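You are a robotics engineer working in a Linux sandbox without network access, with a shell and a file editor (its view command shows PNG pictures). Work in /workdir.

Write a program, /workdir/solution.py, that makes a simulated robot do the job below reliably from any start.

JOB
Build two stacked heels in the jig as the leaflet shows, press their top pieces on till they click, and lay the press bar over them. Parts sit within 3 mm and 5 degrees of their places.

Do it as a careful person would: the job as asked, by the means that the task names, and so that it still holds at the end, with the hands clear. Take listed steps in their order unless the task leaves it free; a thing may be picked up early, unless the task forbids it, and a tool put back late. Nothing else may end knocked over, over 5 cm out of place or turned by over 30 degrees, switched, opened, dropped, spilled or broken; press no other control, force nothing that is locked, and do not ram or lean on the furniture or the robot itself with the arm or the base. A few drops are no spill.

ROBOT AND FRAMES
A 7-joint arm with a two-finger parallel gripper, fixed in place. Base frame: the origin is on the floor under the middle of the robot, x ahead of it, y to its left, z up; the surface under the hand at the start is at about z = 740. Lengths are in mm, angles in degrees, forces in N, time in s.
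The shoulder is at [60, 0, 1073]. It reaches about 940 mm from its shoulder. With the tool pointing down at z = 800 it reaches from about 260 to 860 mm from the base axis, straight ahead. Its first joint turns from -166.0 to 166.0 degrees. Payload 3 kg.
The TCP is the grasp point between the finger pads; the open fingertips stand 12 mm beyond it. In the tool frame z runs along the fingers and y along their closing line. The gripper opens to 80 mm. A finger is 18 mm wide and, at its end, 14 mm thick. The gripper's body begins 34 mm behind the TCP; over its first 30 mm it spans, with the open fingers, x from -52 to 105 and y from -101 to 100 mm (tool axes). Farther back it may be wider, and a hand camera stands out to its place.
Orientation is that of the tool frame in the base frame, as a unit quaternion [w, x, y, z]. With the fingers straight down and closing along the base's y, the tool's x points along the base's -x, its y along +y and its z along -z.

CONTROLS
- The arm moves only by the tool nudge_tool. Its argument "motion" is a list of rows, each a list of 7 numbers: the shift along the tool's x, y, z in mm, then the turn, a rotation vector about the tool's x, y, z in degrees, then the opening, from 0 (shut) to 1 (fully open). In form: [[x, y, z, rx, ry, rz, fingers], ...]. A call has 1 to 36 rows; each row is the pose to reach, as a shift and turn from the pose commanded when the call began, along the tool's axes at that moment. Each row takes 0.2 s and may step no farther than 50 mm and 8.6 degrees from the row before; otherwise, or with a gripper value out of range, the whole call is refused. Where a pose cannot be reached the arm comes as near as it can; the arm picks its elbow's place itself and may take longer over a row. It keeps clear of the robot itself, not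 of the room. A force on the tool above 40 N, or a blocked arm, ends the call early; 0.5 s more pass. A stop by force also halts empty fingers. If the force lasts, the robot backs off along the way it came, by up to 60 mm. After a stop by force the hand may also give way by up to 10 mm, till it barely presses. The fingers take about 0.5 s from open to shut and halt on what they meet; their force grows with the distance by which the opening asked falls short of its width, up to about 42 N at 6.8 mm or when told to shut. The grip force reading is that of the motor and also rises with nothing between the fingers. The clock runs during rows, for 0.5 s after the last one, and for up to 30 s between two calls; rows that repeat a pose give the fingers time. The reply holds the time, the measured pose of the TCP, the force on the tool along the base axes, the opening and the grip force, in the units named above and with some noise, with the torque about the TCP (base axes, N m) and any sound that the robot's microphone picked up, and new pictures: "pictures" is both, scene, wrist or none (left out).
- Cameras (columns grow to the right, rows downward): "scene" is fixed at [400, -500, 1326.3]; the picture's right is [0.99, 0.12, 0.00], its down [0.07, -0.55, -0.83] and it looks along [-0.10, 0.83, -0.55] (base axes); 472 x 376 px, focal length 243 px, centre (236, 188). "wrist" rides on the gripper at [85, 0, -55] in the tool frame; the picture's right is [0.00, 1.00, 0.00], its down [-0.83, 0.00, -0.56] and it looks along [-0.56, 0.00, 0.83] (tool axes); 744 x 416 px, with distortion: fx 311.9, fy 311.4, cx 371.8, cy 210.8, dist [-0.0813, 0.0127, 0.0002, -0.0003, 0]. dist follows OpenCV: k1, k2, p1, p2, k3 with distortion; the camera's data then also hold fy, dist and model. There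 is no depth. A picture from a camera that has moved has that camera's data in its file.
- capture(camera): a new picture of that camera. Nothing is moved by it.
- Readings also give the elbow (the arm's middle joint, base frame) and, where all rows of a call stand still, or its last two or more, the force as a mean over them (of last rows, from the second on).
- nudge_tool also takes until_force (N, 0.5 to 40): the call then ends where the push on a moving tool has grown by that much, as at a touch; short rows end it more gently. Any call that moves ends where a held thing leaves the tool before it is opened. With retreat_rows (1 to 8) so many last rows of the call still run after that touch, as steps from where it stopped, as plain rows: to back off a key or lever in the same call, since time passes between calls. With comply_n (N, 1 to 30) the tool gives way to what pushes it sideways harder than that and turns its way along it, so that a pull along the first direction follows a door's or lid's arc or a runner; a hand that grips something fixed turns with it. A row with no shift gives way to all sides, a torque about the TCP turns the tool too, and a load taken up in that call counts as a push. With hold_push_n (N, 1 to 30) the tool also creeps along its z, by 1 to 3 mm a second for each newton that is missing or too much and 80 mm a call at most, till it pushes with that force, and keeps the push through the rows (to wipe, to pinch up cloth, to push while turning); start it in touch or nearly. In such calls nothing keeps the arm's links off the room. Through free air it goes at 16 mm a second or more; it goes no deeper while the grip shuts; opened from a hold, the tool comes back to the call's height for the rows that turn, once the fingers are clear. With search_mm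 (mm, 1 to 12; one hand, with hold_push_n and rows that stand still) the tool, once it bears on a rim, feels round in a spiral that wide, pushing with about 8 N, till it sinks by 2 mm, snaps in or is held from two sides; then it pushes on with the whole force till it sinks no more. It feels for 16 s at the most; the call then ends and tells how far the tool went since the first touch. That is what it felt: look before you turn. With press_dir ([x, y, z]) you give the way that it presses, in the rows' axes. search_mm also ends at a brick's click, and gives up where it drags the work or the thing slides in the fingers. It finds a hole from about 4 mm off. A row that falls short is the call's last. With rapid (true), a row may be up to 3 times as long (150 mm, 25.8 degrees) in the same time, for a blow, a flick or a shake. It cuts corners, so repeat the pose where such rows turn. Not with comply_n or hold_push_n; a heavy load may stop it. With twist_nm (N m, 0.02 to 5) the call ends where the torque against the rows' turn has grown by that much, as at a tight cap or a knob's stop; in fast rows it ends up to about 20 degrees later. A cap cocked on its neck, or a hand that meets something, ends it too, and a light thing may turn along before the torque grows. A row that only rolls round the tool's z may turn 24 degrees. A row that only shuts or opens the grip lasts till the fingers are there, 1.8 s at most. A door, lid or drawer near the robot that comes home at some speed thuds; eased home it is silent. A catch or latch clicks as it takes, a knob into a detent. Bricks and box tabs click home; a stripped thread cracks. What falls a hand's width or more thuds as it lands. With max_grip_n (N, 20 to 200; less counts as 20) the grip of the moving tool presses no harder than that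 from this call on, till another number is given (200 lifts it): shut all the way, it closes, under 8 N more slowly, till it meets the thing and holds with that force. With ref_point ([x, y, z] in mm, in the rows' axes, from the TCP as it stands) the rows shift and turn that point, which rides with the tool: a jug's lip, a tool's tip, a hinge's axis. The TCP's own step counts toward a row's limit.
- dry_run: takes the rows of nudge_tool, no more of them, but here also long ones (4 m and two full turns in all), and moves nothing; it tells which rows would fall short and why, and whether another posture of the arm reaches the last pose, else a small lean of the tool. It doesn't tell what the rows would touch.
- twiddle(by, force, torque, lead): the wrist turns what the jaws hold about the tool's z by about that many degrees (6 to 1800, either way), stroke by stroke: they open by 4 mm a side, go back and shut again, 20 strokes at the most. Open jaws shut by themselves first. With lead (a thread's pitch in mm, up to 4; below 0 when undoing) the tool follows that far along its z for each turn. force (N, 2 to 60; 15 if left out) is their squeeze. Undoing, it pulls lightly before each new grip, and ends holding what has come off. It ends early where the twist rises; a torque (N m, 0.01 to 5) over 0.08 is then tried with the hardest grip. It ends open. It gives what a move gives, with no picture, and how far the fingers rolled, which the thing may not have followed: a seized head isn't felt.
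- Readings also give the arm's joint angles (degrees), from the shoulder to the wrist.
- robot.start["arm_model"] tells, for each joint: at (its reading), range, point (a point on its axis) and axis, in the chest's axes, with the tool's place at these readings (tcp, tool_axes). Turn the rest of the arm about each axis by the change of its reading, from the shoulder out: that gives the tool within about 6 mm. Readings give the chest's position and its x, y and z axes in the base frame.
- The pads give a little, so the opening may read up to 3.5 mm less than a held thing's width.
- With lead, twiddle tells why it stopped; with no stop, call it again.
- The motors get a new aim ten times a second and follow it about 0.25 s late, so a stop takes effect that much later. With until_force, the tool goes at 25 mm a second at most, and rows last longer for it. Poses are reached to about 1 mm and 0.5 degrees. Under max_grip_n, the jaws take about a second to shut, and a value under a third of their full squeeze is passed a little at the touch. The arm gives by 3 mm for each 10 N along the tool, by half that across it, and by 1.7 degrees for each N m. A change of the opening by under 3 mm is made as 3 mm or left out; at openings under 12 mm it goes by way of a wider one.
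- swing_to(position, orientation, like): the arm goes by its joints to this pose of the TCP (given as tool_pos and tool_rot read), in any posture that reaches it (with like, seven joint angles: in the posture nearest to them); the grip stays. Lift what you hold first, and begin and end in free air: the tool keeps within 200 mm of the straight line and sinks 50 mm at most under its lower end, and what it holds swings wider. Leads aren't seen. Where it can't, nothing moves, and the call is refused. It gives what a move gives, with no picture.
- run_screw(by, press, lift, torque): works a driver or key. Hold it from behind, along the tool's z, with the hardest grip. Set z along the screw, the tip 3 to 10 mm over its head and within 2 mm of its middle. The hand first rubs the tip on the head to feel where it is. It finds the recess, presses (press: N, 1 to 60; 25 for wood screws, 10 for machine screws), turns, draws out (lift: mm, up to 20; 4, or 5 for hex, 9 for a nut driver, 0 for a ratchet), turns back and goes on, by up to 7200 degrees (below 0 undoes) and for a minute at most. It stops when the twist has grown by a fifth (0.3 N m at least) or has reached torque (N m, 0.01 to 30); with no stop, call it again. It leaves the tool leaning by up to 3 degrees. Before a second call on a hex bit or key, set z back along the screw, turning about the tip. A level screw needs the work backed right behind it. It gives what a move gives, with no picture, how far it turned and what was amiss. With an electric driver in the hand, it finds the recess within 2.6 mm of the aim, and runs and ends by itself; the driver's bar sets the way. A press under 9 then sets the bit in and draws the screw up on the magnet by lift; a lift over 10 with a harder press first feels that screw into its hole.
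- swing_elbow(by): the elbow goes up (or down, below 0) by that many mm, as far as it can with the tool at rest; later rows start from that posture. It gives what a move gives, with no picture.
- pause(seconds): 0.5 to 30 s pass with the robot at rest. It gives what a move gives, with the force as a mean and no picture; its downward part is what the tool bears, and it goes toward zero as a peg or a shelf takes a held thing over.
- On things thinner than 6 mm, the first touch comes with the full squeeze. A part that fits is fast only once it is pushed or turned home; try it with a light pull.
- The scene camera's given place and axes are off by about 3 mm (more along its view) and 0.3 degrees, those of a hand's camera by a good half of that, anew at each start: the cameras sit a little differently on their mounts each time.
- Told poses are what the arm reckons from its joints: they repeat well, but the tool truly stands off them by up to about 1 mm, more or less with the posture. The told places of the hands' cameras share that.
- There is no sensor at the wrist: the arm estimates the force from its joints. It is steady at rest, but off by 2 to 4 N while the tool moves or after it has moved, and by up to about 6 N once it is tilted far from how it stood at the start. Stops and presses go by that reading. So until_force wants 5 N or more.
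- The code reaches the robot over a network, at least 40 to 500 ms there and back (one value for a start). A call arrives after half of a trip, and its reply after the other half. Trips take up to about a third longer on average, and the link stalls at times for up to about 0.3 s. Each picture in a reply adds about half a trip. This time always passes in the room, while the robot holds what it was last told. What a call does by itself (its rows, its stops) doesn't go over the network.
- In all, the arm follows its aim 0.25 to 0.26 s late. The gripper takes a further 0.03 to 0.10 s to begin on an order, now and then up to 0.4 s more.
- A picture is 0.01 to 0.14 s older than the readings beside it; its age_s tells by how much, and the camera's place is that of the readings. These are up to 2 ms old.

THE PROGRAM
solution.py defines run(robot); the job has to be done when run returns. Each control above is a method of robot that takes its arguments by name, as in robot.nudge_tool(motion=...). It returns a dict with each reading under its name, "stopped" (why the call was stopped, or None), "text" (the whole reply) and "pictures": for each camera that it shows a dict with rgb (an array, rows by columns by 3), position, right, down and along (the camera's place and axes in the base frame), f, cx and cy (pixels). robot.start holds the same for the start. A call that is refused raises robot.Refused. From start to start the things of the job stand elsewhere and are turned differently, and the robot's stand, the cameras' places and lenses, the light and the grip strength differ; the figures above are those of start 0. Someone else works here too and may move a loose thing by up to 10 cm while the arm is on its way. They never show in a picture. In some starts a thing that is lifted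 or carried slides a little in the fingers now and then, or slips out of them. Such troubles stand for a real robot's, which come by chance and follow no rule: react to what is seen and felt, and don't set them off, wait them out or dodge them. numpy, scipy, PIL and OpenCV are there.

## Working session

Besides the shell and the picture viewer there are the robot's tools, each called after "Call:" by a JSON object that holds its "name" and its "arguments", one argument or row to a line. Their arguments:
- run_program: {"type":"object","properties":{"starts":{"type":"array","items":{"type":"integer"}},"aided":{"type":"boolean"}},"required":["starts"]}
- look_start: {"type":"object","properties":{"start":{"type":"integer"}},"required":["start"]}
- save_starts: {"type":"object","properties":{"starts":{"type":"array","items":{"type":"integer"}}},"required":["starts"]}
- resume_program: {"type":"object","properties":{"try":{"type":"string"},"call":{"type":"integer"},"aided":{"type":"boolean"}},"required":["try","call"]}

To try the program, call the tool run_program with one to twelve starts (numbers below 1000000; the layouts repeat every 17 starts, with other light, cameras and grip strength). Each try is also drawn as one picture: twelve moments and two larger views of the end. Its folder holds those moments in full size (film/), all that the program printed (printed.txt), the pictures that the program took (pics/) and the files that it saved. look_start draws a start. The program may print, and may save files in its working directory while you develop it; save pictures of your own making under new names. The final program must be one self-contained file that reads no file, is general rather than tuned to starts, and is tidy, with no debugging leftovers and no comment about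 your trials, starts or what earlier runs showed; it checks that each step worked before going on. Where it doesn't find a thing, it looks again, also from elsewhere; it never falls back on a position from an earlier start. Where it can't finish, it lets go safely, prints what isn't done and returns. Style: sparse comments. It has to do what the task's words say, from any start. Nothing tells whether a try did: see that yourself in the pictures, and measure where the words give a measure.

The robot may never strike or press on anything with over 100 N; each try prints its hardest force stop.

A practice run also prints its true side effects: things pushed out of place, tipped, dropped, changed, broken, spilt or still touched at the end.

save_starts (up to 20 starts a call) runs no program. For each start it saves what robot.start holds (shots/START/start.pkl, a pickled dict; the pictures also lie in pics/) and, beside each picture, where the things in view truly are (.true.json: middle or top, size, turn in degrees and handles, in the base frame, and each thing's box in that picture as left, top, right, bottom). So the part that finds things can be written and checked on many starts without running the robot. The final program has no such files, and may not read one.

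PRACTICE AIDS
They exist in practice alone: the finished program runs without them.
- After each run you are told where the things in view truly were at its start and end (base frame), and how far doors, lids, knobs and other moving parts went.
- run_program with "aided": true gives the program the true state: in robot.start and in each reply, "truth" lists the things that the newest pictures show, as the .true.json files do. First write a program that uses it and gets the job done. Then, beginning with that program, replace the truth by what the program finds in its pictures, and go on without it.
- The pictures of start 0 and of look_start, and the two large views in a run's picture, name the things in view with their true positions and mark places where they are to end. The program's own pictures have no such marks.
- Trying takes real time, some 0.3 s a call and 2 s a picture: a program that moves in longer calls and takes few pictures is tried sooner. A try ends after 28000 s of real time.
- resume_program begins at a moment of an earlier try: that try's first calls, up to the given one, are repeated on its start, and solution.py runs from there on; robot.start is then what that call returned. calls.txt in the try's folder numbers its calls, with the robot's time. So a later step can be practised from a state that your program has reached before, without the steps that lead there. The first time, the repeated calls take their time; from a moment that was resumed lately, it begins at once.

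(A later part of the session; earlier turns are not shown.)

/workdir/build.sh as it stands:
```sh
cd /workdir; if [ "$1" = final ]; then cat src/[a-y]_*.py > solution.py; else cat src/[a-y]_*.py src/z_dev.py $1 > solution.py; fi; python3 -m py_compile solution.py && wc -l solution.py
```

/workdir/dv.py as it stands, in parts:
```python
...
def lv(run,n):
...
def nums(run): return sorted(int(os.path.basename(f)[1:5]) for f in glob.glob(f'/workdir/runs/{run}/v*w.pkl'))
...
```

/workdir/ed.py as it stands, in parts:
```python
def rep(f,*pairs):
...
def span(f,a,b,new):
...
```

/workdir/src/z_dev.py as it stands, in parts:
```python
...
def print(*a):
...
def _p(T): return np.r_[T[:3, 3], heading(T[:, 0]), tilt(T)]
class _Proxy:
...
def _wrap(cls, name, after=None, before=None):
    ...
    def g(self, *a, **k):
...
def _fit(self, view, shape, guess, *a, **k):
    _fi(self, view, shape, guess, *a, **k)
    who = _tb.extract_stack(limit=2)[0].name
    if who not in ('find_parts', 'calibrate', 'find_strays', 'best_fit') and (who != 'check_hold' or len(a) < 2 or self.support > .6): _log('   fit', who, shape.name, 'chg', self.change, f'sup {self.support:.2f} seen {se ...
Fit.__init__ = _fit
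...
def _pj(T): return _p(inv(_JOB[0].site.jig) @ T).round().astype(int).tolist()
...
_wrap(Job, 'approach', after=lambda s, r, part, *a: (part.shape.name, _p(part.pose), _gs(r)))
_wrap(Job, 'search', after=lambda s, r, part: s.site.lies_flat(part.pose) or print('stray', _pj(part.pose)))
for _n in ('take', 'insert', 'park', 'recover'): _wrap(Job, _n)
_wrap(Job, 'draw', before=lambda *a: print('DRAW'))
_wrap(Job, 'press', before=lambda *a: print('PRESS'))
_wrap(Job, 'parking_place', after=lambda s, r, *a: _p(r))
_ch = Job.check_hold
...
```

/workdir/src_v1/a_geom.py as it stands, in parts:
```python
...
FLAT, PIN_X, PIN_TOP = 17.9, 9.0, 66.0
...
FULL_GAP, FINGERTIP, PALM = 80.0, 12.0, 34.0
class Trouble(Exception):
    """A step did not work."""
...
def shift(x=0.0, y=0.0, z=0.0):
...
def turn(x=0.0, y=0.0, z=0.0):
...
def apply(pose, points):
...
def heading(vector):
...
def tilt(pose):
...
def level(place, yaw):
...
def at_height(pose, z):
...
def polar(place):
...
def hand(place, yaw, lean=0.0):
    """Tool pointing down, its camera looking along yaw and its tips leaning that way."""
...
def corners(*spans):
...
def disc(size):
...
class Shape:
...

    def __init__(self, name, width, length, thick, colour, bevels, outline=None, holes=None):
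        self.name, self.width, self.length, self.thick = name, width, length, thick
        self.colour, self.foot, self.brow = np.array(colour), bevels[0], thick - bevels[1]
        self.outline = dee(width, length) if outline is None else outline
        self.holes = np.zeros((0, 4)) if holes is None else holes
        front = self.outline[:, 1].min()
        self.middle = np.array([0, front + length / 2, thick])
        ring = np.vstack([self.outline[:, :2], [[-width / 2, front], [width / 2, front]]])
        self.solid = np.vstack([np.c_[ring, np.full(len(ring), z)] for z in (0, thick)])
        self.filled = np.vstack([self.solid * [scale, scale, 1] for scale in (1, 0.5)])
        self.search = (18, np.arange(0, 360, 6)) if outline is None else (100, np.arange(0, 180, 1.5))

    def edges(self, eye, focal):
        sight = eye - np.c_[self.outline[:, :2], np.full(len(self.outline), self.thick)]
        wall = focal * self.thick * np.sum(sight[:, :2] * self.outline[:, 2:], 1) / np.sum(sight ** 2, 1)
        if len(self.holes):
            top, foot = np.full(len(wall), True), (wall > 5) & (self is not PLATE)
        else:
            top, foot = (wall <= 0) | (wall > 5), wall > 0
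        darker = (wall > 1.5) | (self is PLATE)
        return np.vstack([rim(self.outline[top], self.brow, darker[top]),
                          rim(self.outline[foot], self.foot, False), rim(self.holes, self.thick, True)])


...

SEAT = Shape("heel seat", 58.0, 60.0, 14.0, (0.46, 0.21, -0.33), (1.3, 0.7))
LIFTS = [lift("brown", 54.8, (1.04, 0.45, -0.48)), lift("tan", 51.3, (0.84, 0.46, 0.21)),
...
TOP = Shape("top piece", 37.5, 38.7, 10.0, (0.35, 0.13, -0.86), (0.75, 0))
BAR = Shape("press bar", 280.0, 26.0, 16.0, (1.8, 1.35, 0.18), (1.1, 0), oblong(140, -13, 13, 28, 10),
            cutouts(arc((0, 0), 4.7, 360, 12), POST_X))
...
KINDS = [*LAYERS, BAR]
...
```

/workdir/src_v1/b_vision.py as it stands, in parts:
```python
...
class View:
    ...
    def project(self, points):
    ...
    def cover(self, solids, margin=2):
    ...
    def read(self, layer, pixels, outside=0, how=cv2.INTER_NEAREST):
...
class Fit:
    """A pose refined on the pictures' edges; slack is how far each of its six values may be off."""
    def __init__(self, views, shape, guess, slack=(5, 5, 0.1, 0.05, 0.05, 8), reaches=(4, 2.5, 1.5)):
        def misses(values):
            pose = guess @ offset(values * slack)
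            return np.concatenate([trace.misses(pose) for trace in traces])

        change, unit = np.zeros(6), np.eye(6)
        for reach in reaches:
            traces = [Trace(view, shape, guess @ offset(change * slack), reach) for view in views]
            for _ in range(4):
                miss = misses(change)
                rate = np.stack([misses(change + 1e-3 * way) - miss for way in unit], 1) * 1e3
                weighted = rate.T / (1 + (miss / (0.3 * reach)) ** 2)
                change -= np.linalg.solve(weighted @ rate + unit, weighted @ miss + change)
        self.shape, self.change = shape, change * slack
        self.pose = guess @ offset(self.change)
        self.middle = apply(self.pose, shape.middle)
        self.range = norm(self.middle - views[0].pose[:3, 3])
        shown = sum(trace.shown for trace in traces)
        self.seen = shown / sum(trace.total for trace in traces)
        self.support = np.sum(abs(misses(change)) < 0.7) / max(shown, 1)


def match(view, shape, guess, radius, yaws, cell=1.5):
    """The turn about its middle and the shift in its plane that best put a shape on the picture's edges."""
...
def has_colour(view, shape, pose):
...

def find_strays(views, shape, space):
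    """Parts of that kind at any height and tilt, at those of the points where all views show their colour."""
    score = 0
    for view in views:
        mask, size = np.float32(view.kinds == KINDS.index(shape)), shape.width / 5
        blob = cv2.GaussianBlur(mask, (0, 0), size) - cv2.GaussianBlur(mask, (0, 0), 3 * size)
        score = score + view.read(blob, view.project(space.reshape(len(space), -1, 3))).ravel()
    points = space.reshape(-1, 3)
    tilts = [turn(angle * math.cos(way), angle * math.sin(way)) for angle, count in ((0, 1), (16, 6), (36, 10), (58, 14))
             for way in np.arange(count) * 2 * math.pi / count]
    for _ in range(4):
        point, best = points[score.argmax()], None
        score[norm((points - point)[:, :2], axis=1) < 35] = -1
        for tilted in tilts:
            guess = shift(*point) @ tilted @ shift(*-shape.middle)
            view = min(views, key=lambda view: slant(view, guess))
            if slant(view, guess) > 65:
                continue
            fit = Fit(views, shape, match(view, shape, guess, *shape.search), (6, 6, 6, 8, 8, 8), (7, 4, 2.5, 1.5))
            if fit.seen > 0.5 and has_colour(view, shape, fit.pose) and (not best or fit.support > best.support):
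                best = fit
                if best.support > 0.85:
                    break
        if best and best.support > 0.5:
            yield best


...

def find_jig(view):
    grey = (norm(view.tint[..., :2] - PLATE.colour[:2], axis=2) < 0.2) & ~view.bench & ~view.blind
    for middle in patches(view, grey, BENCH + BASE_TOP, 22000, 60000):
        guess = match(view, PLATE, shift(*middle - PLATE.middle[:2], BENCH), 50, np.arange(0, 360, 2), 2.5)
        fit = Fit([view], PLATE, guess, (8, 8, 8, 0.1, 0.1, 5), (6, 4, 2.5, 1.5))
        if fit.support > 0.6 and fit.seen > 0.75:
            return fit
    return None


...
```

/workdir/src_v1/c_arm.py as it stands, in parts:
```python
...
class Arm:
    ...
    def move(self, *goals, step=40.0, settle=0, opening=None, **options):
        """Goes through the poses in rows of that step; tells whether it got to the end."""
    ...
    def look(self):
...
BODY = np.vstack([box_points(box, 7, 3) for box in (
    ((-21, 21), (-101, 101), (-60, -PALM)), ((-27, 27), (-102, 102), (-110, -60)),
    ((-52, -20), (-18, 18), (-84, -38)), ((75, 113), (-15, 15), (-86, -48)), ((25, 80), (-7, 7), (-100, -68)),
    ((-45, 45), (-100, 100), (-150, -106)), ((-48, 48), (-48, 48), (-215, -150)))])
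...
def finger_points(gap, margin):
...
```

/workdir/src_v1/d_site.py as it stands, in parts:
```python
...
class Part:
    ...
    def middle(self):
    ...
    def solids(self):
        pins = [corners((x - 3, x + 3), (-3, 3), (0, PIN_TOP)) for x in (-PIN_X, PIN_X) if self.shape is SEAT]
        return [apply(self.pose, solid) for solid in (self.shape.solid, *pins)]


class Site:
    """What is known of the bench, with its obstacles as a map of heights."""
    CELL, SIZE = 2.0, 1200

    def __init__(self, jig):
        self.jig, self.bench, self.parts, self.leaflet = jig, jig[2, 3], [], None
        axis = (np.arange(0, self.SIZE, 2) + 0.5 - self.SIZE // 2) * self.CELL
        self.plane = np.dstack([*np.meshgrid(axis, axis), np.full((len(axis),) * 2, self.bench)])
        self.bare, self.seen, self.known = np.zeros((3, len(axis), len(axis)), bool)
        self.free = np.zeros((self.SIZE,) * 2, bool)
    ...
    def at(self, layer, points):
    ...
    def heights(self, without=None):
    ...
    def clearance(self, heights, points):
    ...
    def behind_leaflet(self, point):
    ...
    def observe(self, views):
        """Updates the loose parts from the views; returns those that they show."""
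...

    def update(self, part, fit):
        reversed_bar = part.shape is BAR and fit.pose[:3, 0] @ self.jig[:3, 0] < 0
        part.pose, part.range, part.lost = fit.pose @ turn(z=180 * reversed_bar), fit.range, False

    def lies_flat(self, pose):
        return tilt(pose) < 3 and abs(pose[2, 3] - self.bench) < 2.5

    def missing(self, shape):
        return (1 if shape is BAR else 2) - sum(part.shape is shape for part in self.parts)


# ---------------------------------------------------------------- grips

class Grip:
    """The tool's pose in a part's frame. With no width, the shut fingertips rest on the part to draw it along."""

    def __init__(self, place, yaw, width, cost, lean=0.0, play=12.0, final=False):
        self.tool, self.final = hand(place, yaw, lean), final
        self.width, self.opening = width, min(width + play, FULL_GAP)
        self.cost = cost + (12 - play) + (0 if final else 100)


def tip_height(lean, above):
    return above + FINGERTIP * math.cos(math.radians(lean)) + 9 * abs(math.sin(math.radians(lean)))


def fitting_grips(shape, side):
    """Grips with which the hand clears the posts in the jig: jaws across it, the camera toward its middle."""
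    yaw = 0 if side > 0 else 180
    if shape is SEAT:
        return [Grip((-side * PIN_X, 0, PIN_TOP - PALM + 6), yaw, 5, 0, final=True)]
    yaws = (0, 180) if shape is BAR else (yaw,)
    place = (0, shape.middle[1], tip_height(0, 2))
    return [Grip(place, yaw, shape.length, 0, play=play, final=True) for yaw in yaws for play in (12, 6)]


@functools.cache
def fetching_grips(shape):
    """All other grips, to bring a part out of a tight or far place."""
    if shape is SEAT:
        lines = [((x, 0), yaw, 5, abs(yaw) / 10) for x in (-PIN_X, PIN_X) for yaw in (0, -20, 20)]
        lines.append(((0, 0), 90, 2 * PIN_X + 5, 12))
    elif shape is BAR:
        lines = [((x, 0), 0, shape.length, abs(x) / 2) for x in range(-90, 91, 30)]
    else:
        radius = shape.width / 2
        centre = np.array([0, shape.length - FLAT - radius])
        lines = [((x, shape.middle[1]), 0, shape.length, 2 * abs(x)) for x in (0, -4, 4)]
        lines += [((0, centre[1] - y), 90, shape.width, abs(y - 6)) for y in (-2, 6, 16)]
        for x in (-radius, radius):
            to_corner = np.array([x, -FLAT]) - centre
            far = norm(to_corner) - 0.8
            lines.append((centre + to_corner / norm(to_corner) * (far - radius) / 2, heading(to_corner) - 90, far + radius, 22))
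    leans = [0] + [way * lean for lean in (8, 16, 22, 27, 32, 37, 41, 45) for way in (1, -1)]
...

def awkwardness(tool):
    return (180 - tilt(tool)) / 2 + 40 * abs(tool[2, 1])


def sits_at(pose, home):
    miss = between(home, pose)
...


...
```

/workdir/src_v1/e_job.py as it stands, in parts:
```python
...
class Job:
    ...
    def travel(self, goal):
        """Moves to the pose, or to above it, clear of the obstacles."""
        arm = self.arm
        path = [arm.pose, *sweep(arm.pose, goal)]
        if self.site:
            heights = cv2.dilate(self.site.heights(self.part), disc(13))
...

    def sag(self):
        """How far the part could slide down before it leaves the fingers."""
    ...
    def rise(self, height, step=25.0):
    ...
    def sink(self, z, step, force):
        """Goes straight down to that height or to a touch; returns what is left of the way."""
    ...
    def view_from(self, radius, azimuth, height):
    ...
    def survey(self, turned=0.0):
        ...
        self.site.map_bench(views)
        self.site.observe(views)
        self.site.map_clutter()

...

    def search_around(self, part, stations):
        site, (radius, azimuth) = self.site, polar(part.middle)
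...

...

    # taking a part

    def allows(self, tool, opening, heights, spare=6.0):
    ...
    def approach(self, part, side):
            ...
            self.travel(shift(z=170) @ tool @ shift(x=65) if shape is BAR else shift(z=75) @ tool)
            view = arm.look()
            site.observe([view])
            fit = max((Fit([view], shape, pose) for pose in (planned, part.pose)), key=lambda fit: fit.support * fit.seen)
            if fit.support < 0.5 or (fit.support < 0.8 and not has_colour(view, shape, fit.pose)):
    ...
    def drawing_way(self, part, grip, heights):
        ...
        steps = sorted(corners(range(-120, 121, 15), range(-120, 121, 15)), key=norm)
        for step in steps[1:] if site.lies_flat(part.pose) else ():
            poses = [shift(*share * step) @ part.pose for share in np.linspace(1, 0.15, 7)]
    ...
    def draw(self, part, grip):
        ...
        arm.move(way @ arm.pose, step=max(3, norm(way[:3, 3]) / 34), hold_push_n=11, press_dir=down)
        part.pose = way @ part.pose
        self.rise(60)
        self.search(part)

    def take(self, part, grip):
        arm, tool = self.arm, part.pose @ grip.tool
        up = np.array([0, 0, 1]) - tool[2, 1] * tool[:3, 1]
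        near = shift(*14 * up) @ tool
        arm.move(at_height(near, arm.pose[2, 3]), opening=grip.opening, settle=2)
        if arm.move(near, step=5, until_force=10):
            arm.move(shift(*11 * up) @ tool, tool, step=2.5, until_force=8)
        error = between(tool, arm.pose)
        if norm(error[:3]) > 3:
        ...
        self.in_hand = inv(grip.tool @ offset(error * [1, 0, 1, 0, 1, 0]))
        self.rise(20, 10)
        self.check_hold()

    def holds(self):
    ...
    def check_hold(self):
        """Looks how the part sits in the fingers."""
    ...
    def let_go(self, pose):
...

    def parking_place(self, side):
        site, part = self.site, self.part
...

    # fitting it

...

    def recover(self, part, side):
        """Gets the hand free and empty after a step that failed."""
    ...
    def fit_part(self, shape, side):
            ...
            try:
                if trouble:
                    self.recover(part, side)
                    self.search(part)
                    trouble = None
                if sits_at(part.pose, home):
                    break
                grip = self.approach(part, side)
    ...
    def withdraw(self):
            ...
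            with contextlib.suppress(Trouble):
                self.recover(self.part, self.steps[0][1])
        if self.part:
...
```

View /workdir/m1.png

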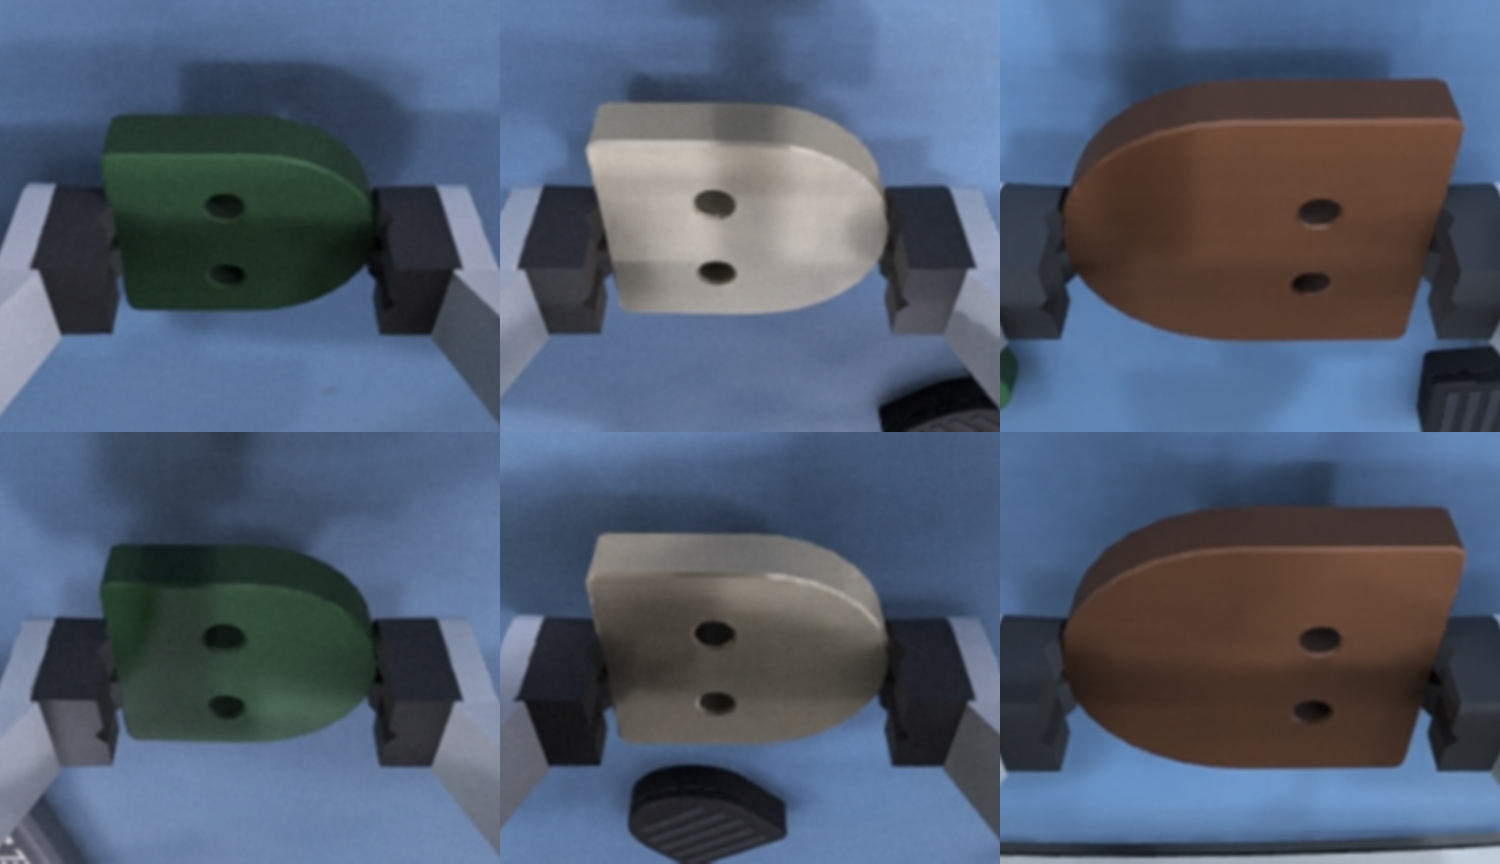

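```bash
cd /workdir && python3 - <<'E'
from ed import *
rep('a_geom.py','''    def __init__(self, name, width, length, thick, colour, bevels, outline=None, holes=None):
        self.name, self.width, self.length, self.thick = name, width, length, thick
''','''    def __init__(self, name, width, length, thick, colour, bevels, outline=None, holes=None, pins=()):
        self.name, self.width, self.length, self.thick = name, width, length, thick
        self.flip = shift(z=thick) @ turn(y=180)
''','''        self.filled =''','''        self.solids = [self.solid] + [corners((x - 3, x + 3), (-3, 3), (thick, PIN_TOP)) for x in pins]
        self.filled =''',
'''    def edges(self, eye, focal):
''','''    def edges(self, eye, focal):
        if eye[2] < 0:
            return self.edges(eye * [1, 1, -1] + [0, 0, self.thick], focal) * [1, 1, -1, 1, 1, 1, 1] + np.eye(7)[2] * self.thick
''','(0.46, 0.21, -0.33), (1.3, 0.7))','(0.46, 0.21, -0.33), (1.3, 0.7), pins=(-PIN_X, PIN_X))')
rep('b_vision.py','        self.shape, self.change = shape, change * slack','        self.views, self.shape, self.change = views, shape, change * slack')
span('b_vision.py','def find_strays(','def find_jig(','''def spots(views, shape, middle, reach, known):
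    """Points near the middle where all views show a patch of the shape's colour, the likeliest first."""
    steps = np.linspace(-reach, reach, 81)
    space = middle + np.stack(np.meshgrid(steps, steps, np.arange(6, 112, 4)), -1).reshape(81, -1, 3)
    score, points = 0, space.reshape(-1, 3)
    for view in views:
        mask = np.float32((view.kinds == KINDS.index(shape)) & ~view.cover(known))
        blob = cv2.GaussianBlur(mask, (0, 0), shape.width / 5) - cv2.GaussianBlur(mask, (0, 0), 0.6 * shape.width)
        score = score + view.read(blob, view.project(space)).ravel()
    while score.max() > 0.05 * len(views):
        point = points[score.argmax()]
        score[norm((points - point)[:, :2], axis=1) < 45] = 0
        yield point


def loose_fits(views, shape, point):
    """Fits of a part near the point, begun from all tilts."""
    for angle, count in ((0, 1), (16, 6), (34, 10), (52, 14), (70, 18), (88, 20)):
        for way in np.arange(count) * 360 / count:
            guess = level(point, way) @ turn(x=angle) @ shift(0, -shape.middle[1], -shape.thick / 2)
            view = min(views, key=lambda view: slant(view, guess))
            if slant(view, guess) < 72:
                rough = Fit([view], shape, match(view, shape, guess, *shape.search), (4, 4, 4, 6, 6, 8))
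                fit = Fit(views, shape, rough.pose, (6, 6, 6, 8, 8, 8), (9, 6, 4, 2.5, 1.5))
                if fit.seen > 0.5 and sum(has_colour(view, shape, fit.pose) for view in views) > 1:
                    yield fit


def slant(view, pose):
    eye = apply(inv(pose), view.pose[:3, 3])
    return heading((eye[2], norm(eye[:2])))


def contrast(view, pose, points, aside):
    """How much darker the points are than the picture to either side of them."""
    left, here, right = (np.log(view.read(view.image, view.project(apply(pose @ shift(x), points))) + 8)
                         for x in (-aside, 0, aside))
    return np.minimum(left, right) - here, here - np.maximum(left, right)


def true_side(fit):
    """The fitted pose or its flipped twin, whichever has the pins or the blind holes where they show."""
    shape, poses = fit.shape, (fit.pose, fit.pose @ fit.shape.flip)
    if shape is TOP:
        view, facing = min(itertools.product(fit.views, poses), key=lambda pair: slant(*pair))
        holes = corners((-PIN_X, PIN_X), (-1, 0, 1), (shape.thick,))
        return facing @ shape.flip if contrast(view, facing, holes, 5.5)[0].mean() > 0.15 else facing
    if shape is SEAT and tilt(fit.pose) > 40:
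        pins = corners((-PIN_X, PIN_X), (0,), range(25, 60, 2))
        return max(poses, key=lambda pose: sum(np.maximum(*contrast(view, pose, pins, 6)).mean() for view in fit.views))
    return min(poses, key=tilt)


''')
span('d_site.py','        pins = [corners((x - 3','\n\nclass Site','''        return [apply(self.pose, solid) for solid in self.shape.solids]
''')
span('d_site.py','    def update(self, part, fit):','    def lies_flat','''    def update(self, part, fit):
        pose = true_side(fit)
        reversed_bar = part.shape is BAR and pose[:3, 0] @ self.jig[:3, 0] < 0
        part.pose, part.range, part.lost = pose @ turn(z=180 * reversed_bar), fit.range, False

    def has_room(self, part, pose):
        """Whether the part could be there without being in the jig or in another part."""
        core = apply(pose, part.shape.solid * [0.7, 0.7, 1])
        return self.clearance(self.fixed, core) > -4 and all(
            norm(core.mean(0) - apply(other.pose, other.shape.solid * [0.7, 0.7, 1]).mean(0)) > 6
            for other in self.parts if other is not part)

''')
rep('d_site.py','''    def lies_flat(self, pose):
        return tilt(pose) < 3 and abs(pose[2, 3] - self.bench) < 2.5
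''','''    def lies_flat(self, shape, pose):
        return any(tilt(side) < 3 and abs(side[2, 3] - self.bench) < 2.5 for side in (pose, pose @ shape.flip))
''')
span('d_site.py','class Grip:','def awkwardness','''class Grip:
    """The tool's pose in a part's frame. With no width, the shut fingertips rest on the part to draw it along."""

    def __init__(self, tool, width, cost, play=12.0, final=False):
        self.tool, self.final = tool, final
        self.width, self.opening = width, min(width + play, FULL_GAP)
        self.cost = cost + (12 - play) + (0 if final else 100)


def tip_height(lean, above):
    return above + FINGERTIP * math.cos(math.radians(lean)) + 9 * abs(math.sin(math.radians(lean)))


def fitting_grips(shape, side):
    """Grips with which the hand clears the posts in the jig: jaws across it, the camera toward its middle."""
    yaw = 0 if side > 0 else 180
    if shape is SEAT:
        return [Grip(hand((-side * PIN_X, 0, PIN_TOP - PALM + 6), yaw), 5, 0, final=True)]
    yaws = (0, 180) if shape is BAR else (yaw,)
    place = (0, shape.middle[1], tip_height(0, 2))
    return [Grip(hand(place, yaw), shape.length, 0, play, final=True) for yaw in yaws for play in (12, 6)]


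LEANS = [0] + [way * lean for lean in (8, 16, 22, 27, 32, 37, 41, 45) for way in (1, -1)]


def rim_grips(shape):
    radius = shape.width / 2
    centre = np.array([0, shape.length - FLAT - radius])
    lines = [((x, shape.middle[1]), 0, shape.length, 2 * abs(x)) for x in (0, -4, 4)]
    lines += [((0, centre[1] - y), 90, shape.width, abs(y - 6)) for y in (-2, 6, 16)]
    for x in (-radius, radius):
        to_corner = np.array([x, -FLAT]) - centre
        far = norm(to_corner) - 0.8
        lines.append((centre + to_corner / norm(to_corner) * (far - radius) / 2, heading(to_corner) - 90, far + radius, 22))
    if shape is BAR:
        lines = [((x, 0), 0, shape.length, abs(x) / 2) for x in range(-90, 91, 30)]
    # skew of the jaws, their play, the fingertips' height over the part's underside, and what that costs
    manners = ((0, 12, 1.5, 0), (0, 6, 1.5, 0), (-9, 12, 1.5, 15), (9, 12, 1.5, 15), (0, 10, shape.thick - 3.1, 70))
    for line, half_turn, lean, manner in itertools.product(lines, (0, 180), LEANS + [-60, 60, -75, 75, -90, 90], manners):
        (place, yaw, width, cost), (skew, play, above, extra) = line, manner
        tool = hand((*place, tip_height(lean, above)), yaw + half_turn + skew, lean)
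        yield Grip(tool, width, cost + extra + 0.6 * abs(lean), play)


def pin_grips():
    lines = [(x, yaw, 5, abs(yaw) / 10) for x in (-PIN_X, PIN_X) for yaw in range(-30, 31, 10)] + [(0, 90, 2 * PIN_X + 5, 12)]
    for (x, yaw, width, cost), half_turn, lean in itertools.product(lines, (0, 180), LEANS):
        yield Grip(hand((x, 0, PIN_TOP - PALM + 7), yaw + half_turn, lean), width, cost + 0.6 * abs(lean))


def face_grips(shape):
    """Grips on both faces of a part that stands on edge."""
    for yaw, play, half_turn in itertools.product(range(0, 360, 15), (12, 6), (0, 180)):
        tool = level((0, shape.middle[1], shape.thick / 2), yaw) @ turn(x=90) @ turn(z=half_turn)
        yield Grip(tool @ shift(z=2 - shape.width / 2), shape.thick, 75, play)


def turning_grips():
    """Grips from which an upturned top piece can be stood on one of its straight edges."""
    for place, yaw, width, cost in (((0, 9), -90, TOP.width, 0), ((-8, 1), 0, TOP.length, 5), ((8, 1), 180, TOP.length, 5)):
        yield Grip(TOP.flip @ hand((*place, tip_height(28, 1.5)), yaw, 28), width, cost)


def touches(shape):
    for yaw, lean in itertools.product(range(0, 360, 15), LEANS):
        tips = hand(shape.middle + [0, 16 * (shape is SEAT), 0], yaw, lean)
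        yield Grip(tips @ shift(-9 * np.sign(lean), 0, -FINGERTIP), 0, 45 + 0.6 * abs(lean), 0)


@functools.cache
def fetching_grips(shape):
    """All other grips, to bring a part out of a tight or far place or to right it."""
    grips = [*rim_grips(shape), *touches(shape), *(pin_grips() if shape is SEAT else () if shape is BAR else face_grips(shape))]
    if shape is TOP:
        grips += [Grip(TOP.flip @ grip.tool, grip.width, grip.cost - 70) for grip in rim_grips(TOP)] + [*turning_grips()]

    def clears_palm(grip):
        x, _, z = apply(inv(grip.tool), np.vstack([shape.filled, *shape.solids])).T
        return not np.any((z < 2 - PALM) & (x > -55) & (x < 115))

    return [grip for grip in grips if clears_palm(grip)]


''')
span('e_job.py','    def search_around(','    # taking a part','''    def inspect(self, part, spot):
        """Looks at the spot from all sides for the part, at any height and tilt."""
        site, shape, views = self.site, part.shape, []
        for yaw in (-75, 15, 105, 195):
            self.travel(level(spot, polar(spot)[1] + yaw) @ hand((-60, 0, 200 if shape is BAR else 110), 0))
            views.append(self.arm.look())
        known = [other.solids()[0] for other in site.parts if other.shape is shape and other is not part]
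        for point in itertools.islice(spots(views, shape, np.r_[spot[:2], site.bench], 50, known), 2):
            fits = [fit for fit in loose_fits(views, shape, point) if fit.support > 0.5 and site.has_room(part, fit.pose)]
            if fits:
                site.update(part, max(fits, key=lambda fit: fit.support))
                return True
        return False

    def search_around(self, part, stations):
        site, (radius, azimuth) = self.site, polar(part.middle)
        views = [self.view_from(np.clip(radius, 420, 670) + out, azimuth + math.degrees(aside / radius), height)
                 for out, aside, height in stations]
        if part in site.observe(views):
            fit = Fit(views, part.shape, part.pose, (3, 3, 4, 6, 6, 3))
            if not site.lies_flat(part.shape, fit.pose):
                self.inspect(part, fit.middle)
            return True
        known = [other.solids()[0] for other in site.parts if other.shape is part.shape and other is not part]
        found = spots(views, part.shape, np.r_[part.middle[:2], site.bench], 260, known)
        likely = (spot for spot in found if site.at(site.free, spot) and not site.behind_leaflet(spot))
        return any(self.inspect(part, spot) for spot in itertools.islice(likely, 3))

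    def search(self, part):
        part.lost = True
        if not (self.search_around(part, ((-20, -80, 210), (-90, 0, 210), (-10, 80, 210)))
                or self.search_around(part, ((-70, 130, 290), (20, 0, 290), (-70, -130, 290)))):
            self.survey(5)
        if part.lost:
            raise Trouble(f"the {part.shape.name} is not to be seen")

''')
span('e_job.py','            view = arm.look()\n            site.observe([view])','            site.observe','''            if not site.lies_flat(shape, planned):
                return grip
            view = arm.look()
''') if False else None
rep('e_job.py','''            view = arm.look()
            site.observe([view])
''','''            if not site.lies_flat(shape, planned):
                return grip
            view = arm.look()
            site.observe([view])
''','site.lies_flat(part.pose) else ():','site.lies_flat(shape, part.pose) else ():',
'''        up = np.array([0, 0, 1]) - tool[2, 1] * tool[:3, 1]
        near = shift(*14 * up) @ tool
        arm.move(at_height(near, arm.pose[2, 3]), opening=grip.opening, settle=2)
        if arm.move(near, step=5, until_force=10):
            arm.move(shift(*11 * up) @ tool, tool, step=2.5, until_force=8)
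''','''        arm.move(at_height(drawn_off(tool, 45), arm.pose[2, 3]), opening=grip.opening, settle=2)
        if arm.move(drawn_off(tool, 45), drawn_off(tool, 14), step=5, until_force=10):
            arm.move(drawn_off(tool, 11), tool, step=2.5, until_force=8)
''','''        self.rise(20, 10)
        self.check_hold()
''','''        if not arm.move(shift(z=20) @ arm.pose, step=5, until_force=20) or not self.holds():
            raise Trouble(f"the {part.shape.name} did not come up with the hand")
''')
rep('d_site.py','def sits_at(','''def drawn_off(tool, distance):
    """The tool moved upward along its pads."""
    return shift(*distance * (np.array([0, 0, 1]) - tool[2, 1] * tool[:3, 1])) @ tool


def sits_at(''')
span('e_job.py','    def parking_place(','    # fitting it','''    def setting_down(self):
        """The tool's pose with the held part on a bench at the origin, as nearly upright as the hand allows."""
        shape, options = self.part.shape, []
        solid = apply(self.in_hand, np.vstack(shape.solids))
        points = np.vstack([BODY, finger_points(self.grip.opening, 0)])
        turned = [hand((0, 0, 0), 0, lean) @ turn(x=roll) for lean in range(-62, 36, 2) for roll in range(-36, 37, 6)]
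        for tool in (inv(self.in_hand), inv(self.in_hand @ shape.flip), *turned):
            tool = turn(z=90 - heading(tool[:, 1])) @ tool
            held, angle = apply(tool, solid), tilt(tool @ self.in_hand)
            tool = shift(*-held.mean(0)[:2], -held[:, 2].min()) @ tool
            if apply(tool, points)[:, 2].min() > -0.5:
                options.append((min(angle, (282 if shape in (SEAT, TOP) else 180) - angle), tool))
        if not options:
            raise Trouble(f"the {shape.name} cannot be set down")
        return min(options, key=lambda option: option[0])[1]

    def parking_place(self, side):
        """The nearest tool pose that sets the held part down where it can be taken for fitting."""
        arm, site, shape = self.arm, self.site, self.part.shape
        roomy = cv2.dilate(site.heights(self.part), disc(13))
        here, rest = apply(arm.pose @ self.in_hand, shape.middle), self.setting_down()
        final, flat = fitting_grips(shape, side)[0], tilt(rest @ self.in_hand) < 10
        room = apply(self.in_hand, shape.filled) if flat else apply(inv(rest), corners(*[range(-70, 71, 10)] * 2, (0,)))
        options = corners(range(-400, 401, 20), range(-400, 401, 20), range(-90, 91, 15))
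        for x, y, yaw in sorted(options, key=lambda option: norm(option[:2]) + abs(option[2])):
            place = np.array([here[0] + x, here[1] + y, site.bench])
            if not (330 < polar(place)[0] < 755 if flat else 400 < polar(place)[0] < 660):
                continue
            tool = level(place, heading(arm.pose[:, 1]) - 90 + yaw) @ rest
            if (site.at(site.free, apply(tool, room)).all() and site.clearance(roomy, apply(tool, room)) > -1
                    and (not flat or self.allows(tool @ self.in_hand @ final.tool @ shift(z=-2), final.opening, roomy, 16))
                    and self.allows(shift(z=2.5) @ tool, self.grip.opening, roomy)):
                return tool
        raise Trouble(f"there is no room to set the {shape.name} down")

    def park(self, side):
        arm, part, tool = self.arm, self.part, self.parking_place(side)
        self.travel(shift(z=max(20, self.sag())) @ tool)
        if arm.move(shift(z=6) @ tool, step=5, until_force=8):
            self.sink(tool[2, 3] - 1.5, 1, 5)
        self.let_go(tool @ self.in_hand)
        arm.move(drawn_off(arm.pose, 45), step=15)
        part.lost = not self.site.lies_flat(part.shape, part.pose)

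''')
rep('e_job.py','''        part.pose = way @ part.pose
        self.rise(60)
        self.search(part)
''','''        part.pose, part.lost = way @ part.pose, True
        self.rise(60)
''','''        arm = self.arm
        part.lost = True
        if self.part:''','''        arm = self.arm
        if self.part:''','def recover(self, part, side):','def recover(self, side):','self.recover(self.part, self.steps[0][1])','self.recover(self.steps[0][1])',
'''                if trouble:
                    self.recover(part, side)
                    self.search(part)
                    trouble = None
''','''                if trouble:
                    self.recover(side)
                if trouble or part.lost:
                    self.search(part)
                trouble = None
''')
rep('z_dev.py',"s.site.lies_flat(part.pose)","s.site.lies_flat(part.shape, part.pose)","'find_strays', 'best_fit'","'loose_fits'",
"_wrap(Job, 'draw',","_wrap(Job, 'inspect', after=lambda s, r, part, spot: (apply(inv(s.site.jig), spot), r, _pj(part.pose), r or print('nospot')))\n_wrap(Job, 'draw',",
"_wrap(Job, 'parking_place', after=lambda s, r, *a: _p(r))","_wrap(Job, 'parking_place', after=lambda s, r, *a: (_p(r), _p(r @ s.in_hand)))")
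E
cat > t8.py <<'E'
from dv import *
for k in KINDS: t=time.time(); print(k.name,len(fetching_grips(k)),sum(g.width==0 for g in fetching_grips(k)),round(time.time()-t,2),end='; ')
import collections
R=collections.defaultdict(list)
for r in sorted(glob.glob('runs/0[12][0189]_*')):
    run=os.path.basename(r)
    if run<'018': continue
    ns=nums(run); ns=ns[6:16]+ns[-24:-6] if run not in('021_start6','021_start1') else ns[-60:]
    for n in ns:
        v,d=lv(run,n)
        if d['jig'] is None or d['held']: continue
        for nm,T,pl in d['parts']:
            if nm=='top piece' and not pl:
                f=Fit([v],TOP,T)
                if f.support>.7 and f.seen>.9 and slant(v,f.pose)<60:
                    c=contrast(v,f.pose,corners((-9,9),(-1,0,1),(10,)),5.5)[0].mean()
                    R[(run if run in('021_start6','021_start1') else 'normal',f.range<230)].append(round(float(c),2))
for k,x in R.items(): print(k,len(x),np.percentile(x,[0,10,30,50,70,90,99,100]))
E
python3 t8.py
```

```text
heel seat 738 106 0.1; brown lift 2248 408 0.09; tan lift 2268 408 0.09; red lift 2292 408 0.09; cream lift 2308 408 0.08; green lift 2324 408 0.09; top piece 4151 408 0.15; press bar 894 308 0.07; ('normal', np.True_) 64 [-0.18 -0.13 -0.1  -0.09 -0.07 -0.04 -0.01  0.  ]
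('normal', np.False_) 80 [-0.13 -0.1  -0.07 -0.06 -0.04  0.89  1.1   1.12]
('021_start1', np.False_) 12 [1.09 1.11 1.17 1.29 1.38 1.55 1.57 1.57]
('021_start1', np.True_) 5 [1.43 1.45 1.48 1.5  1.53 1.57 1.59 1.59]
('021_start6', np.False_) 20 [-0.1  -0.07  1.04  1.14  1.23  1.33  1.5   1.51]
('021_start6', np.True_) 5 [1.45 1.47 1.49 1.5  1.51 1.55 1.57 1.57]
```

```bash
cd /workdir && ls && wc -l src/*.py src_v1/*.py && cat build.sh && cat x3.py && cat ed.py && cat lg.sh
```

```text
__pycache__
base0.py
build.sh
dv.py
ed.py
g.py
lg.sh
m1.png
m2.png
m3.png
mont.py
pics
runs
shots
solution.py
src
src_v1
start0
sv.py
t1.py
t2.py
t3.py
t4.py
t5.py
t6.py
t7.py
t8.py
vis0.py
x1.py
x2.py
x3.py
   195 src/a_geom.py
   283 src/b_vision.py
   146 src/c_arm.py
   257 src/d_site.py
   438 src/e_job.py
    85 src/z_dev.py
   191 src_v1/a_geom.py
   262 src_v1/b_vision.py
   146 src_v1/c_arm.py
   213 src_v1/d_site.py
   408 src_v1/e_job.py
    81 src_v1/z_dev.py
  2705 total
cd /workdir; if [ "$1" = final ]; then cat src/[a-y]_*.py > solution.py; else cat src/[a-y]_*.py src/z_dev.py $1 > solution.py; fi; python3 -m py_compile solution.py && wc -l solution.py

_tr = Job.travel; _done = set(); _rng = []
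def _travel(self, goal):
    if not _rng: _rng.append(np.random.default_rng(int(self.arm.reply['pictures']['wrist']['rgb'].sum())))
    rng = _rng[0]
    if self.part and _tb.extract_stack(limit=2)[0].name == 'engage' and id(self.part) not in _done:
        _done.add(id(self.part))
        if rng.random() < _P(self.part.shape):
            path = self.carrying_route(goal, cv2.dilate(self.site.heights(self.part), disc(13)))
            k = max(1, len(path) - int(rng.integers(1, 4)))
            end = path[k - 1] @ offset(between(path[k - 1], path[k]) * rng.random())
            o = self.arm.opening
            if self.arm.move(*path[:k], end, step=45):
                self.arm.move(end, opening=self.grip.width + 6, settle=2); self.arm.jaws(o)
            print('SLIP*', self.part.shape.name[:4], _pj(end @ self.in_hand)[:3])
            raise Trouble('x')
    return _tr(self, goal)
Job.travel = _travel
_P = lambda shape: 0.5
def rep(f,*pairs):
    p='/workdir/src/'+f; s=open(p).read()
    for a,b in zip(pairs[::2],pairs[1::2]):
        assert s.count(a)==1,(s.count(a),a)
        s=s.replace(a,b)
    open(p,'w').write(s)
def span(f,a,b,new):
    p='/workdir/src/'+f; s=open(p).read()
    assert s.count(a)==1,(s.count(a),a)
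    i=s.index(a); k=s.index(b,i+len(a)) if b else len(s)
    open(p,'w').write(s[:i]+new+s[k:])
# lg.sh run from to : compact log
awk -v a=$2 -v b=$3 '/^ [0-9]+ t=/{n=$1} n>=a && n<=b' runs/$1*/log.txt | sed -e 's/ q \[[^]]*\]//' -e "s/{'pictures': 'wrist'}/PIC/" -e "s/{'until_force': \([0-9.]*\)}/uf\1/" -e 's/-0\.0\b/0/g' -e 's/\.0\b//g' -e 's/, / /g' -e 's/  */ /g' -e 's/ t=[0-9.]*//' -e 's/stopped in row/row/' -e 's/array//g' | cut -c1-210
```

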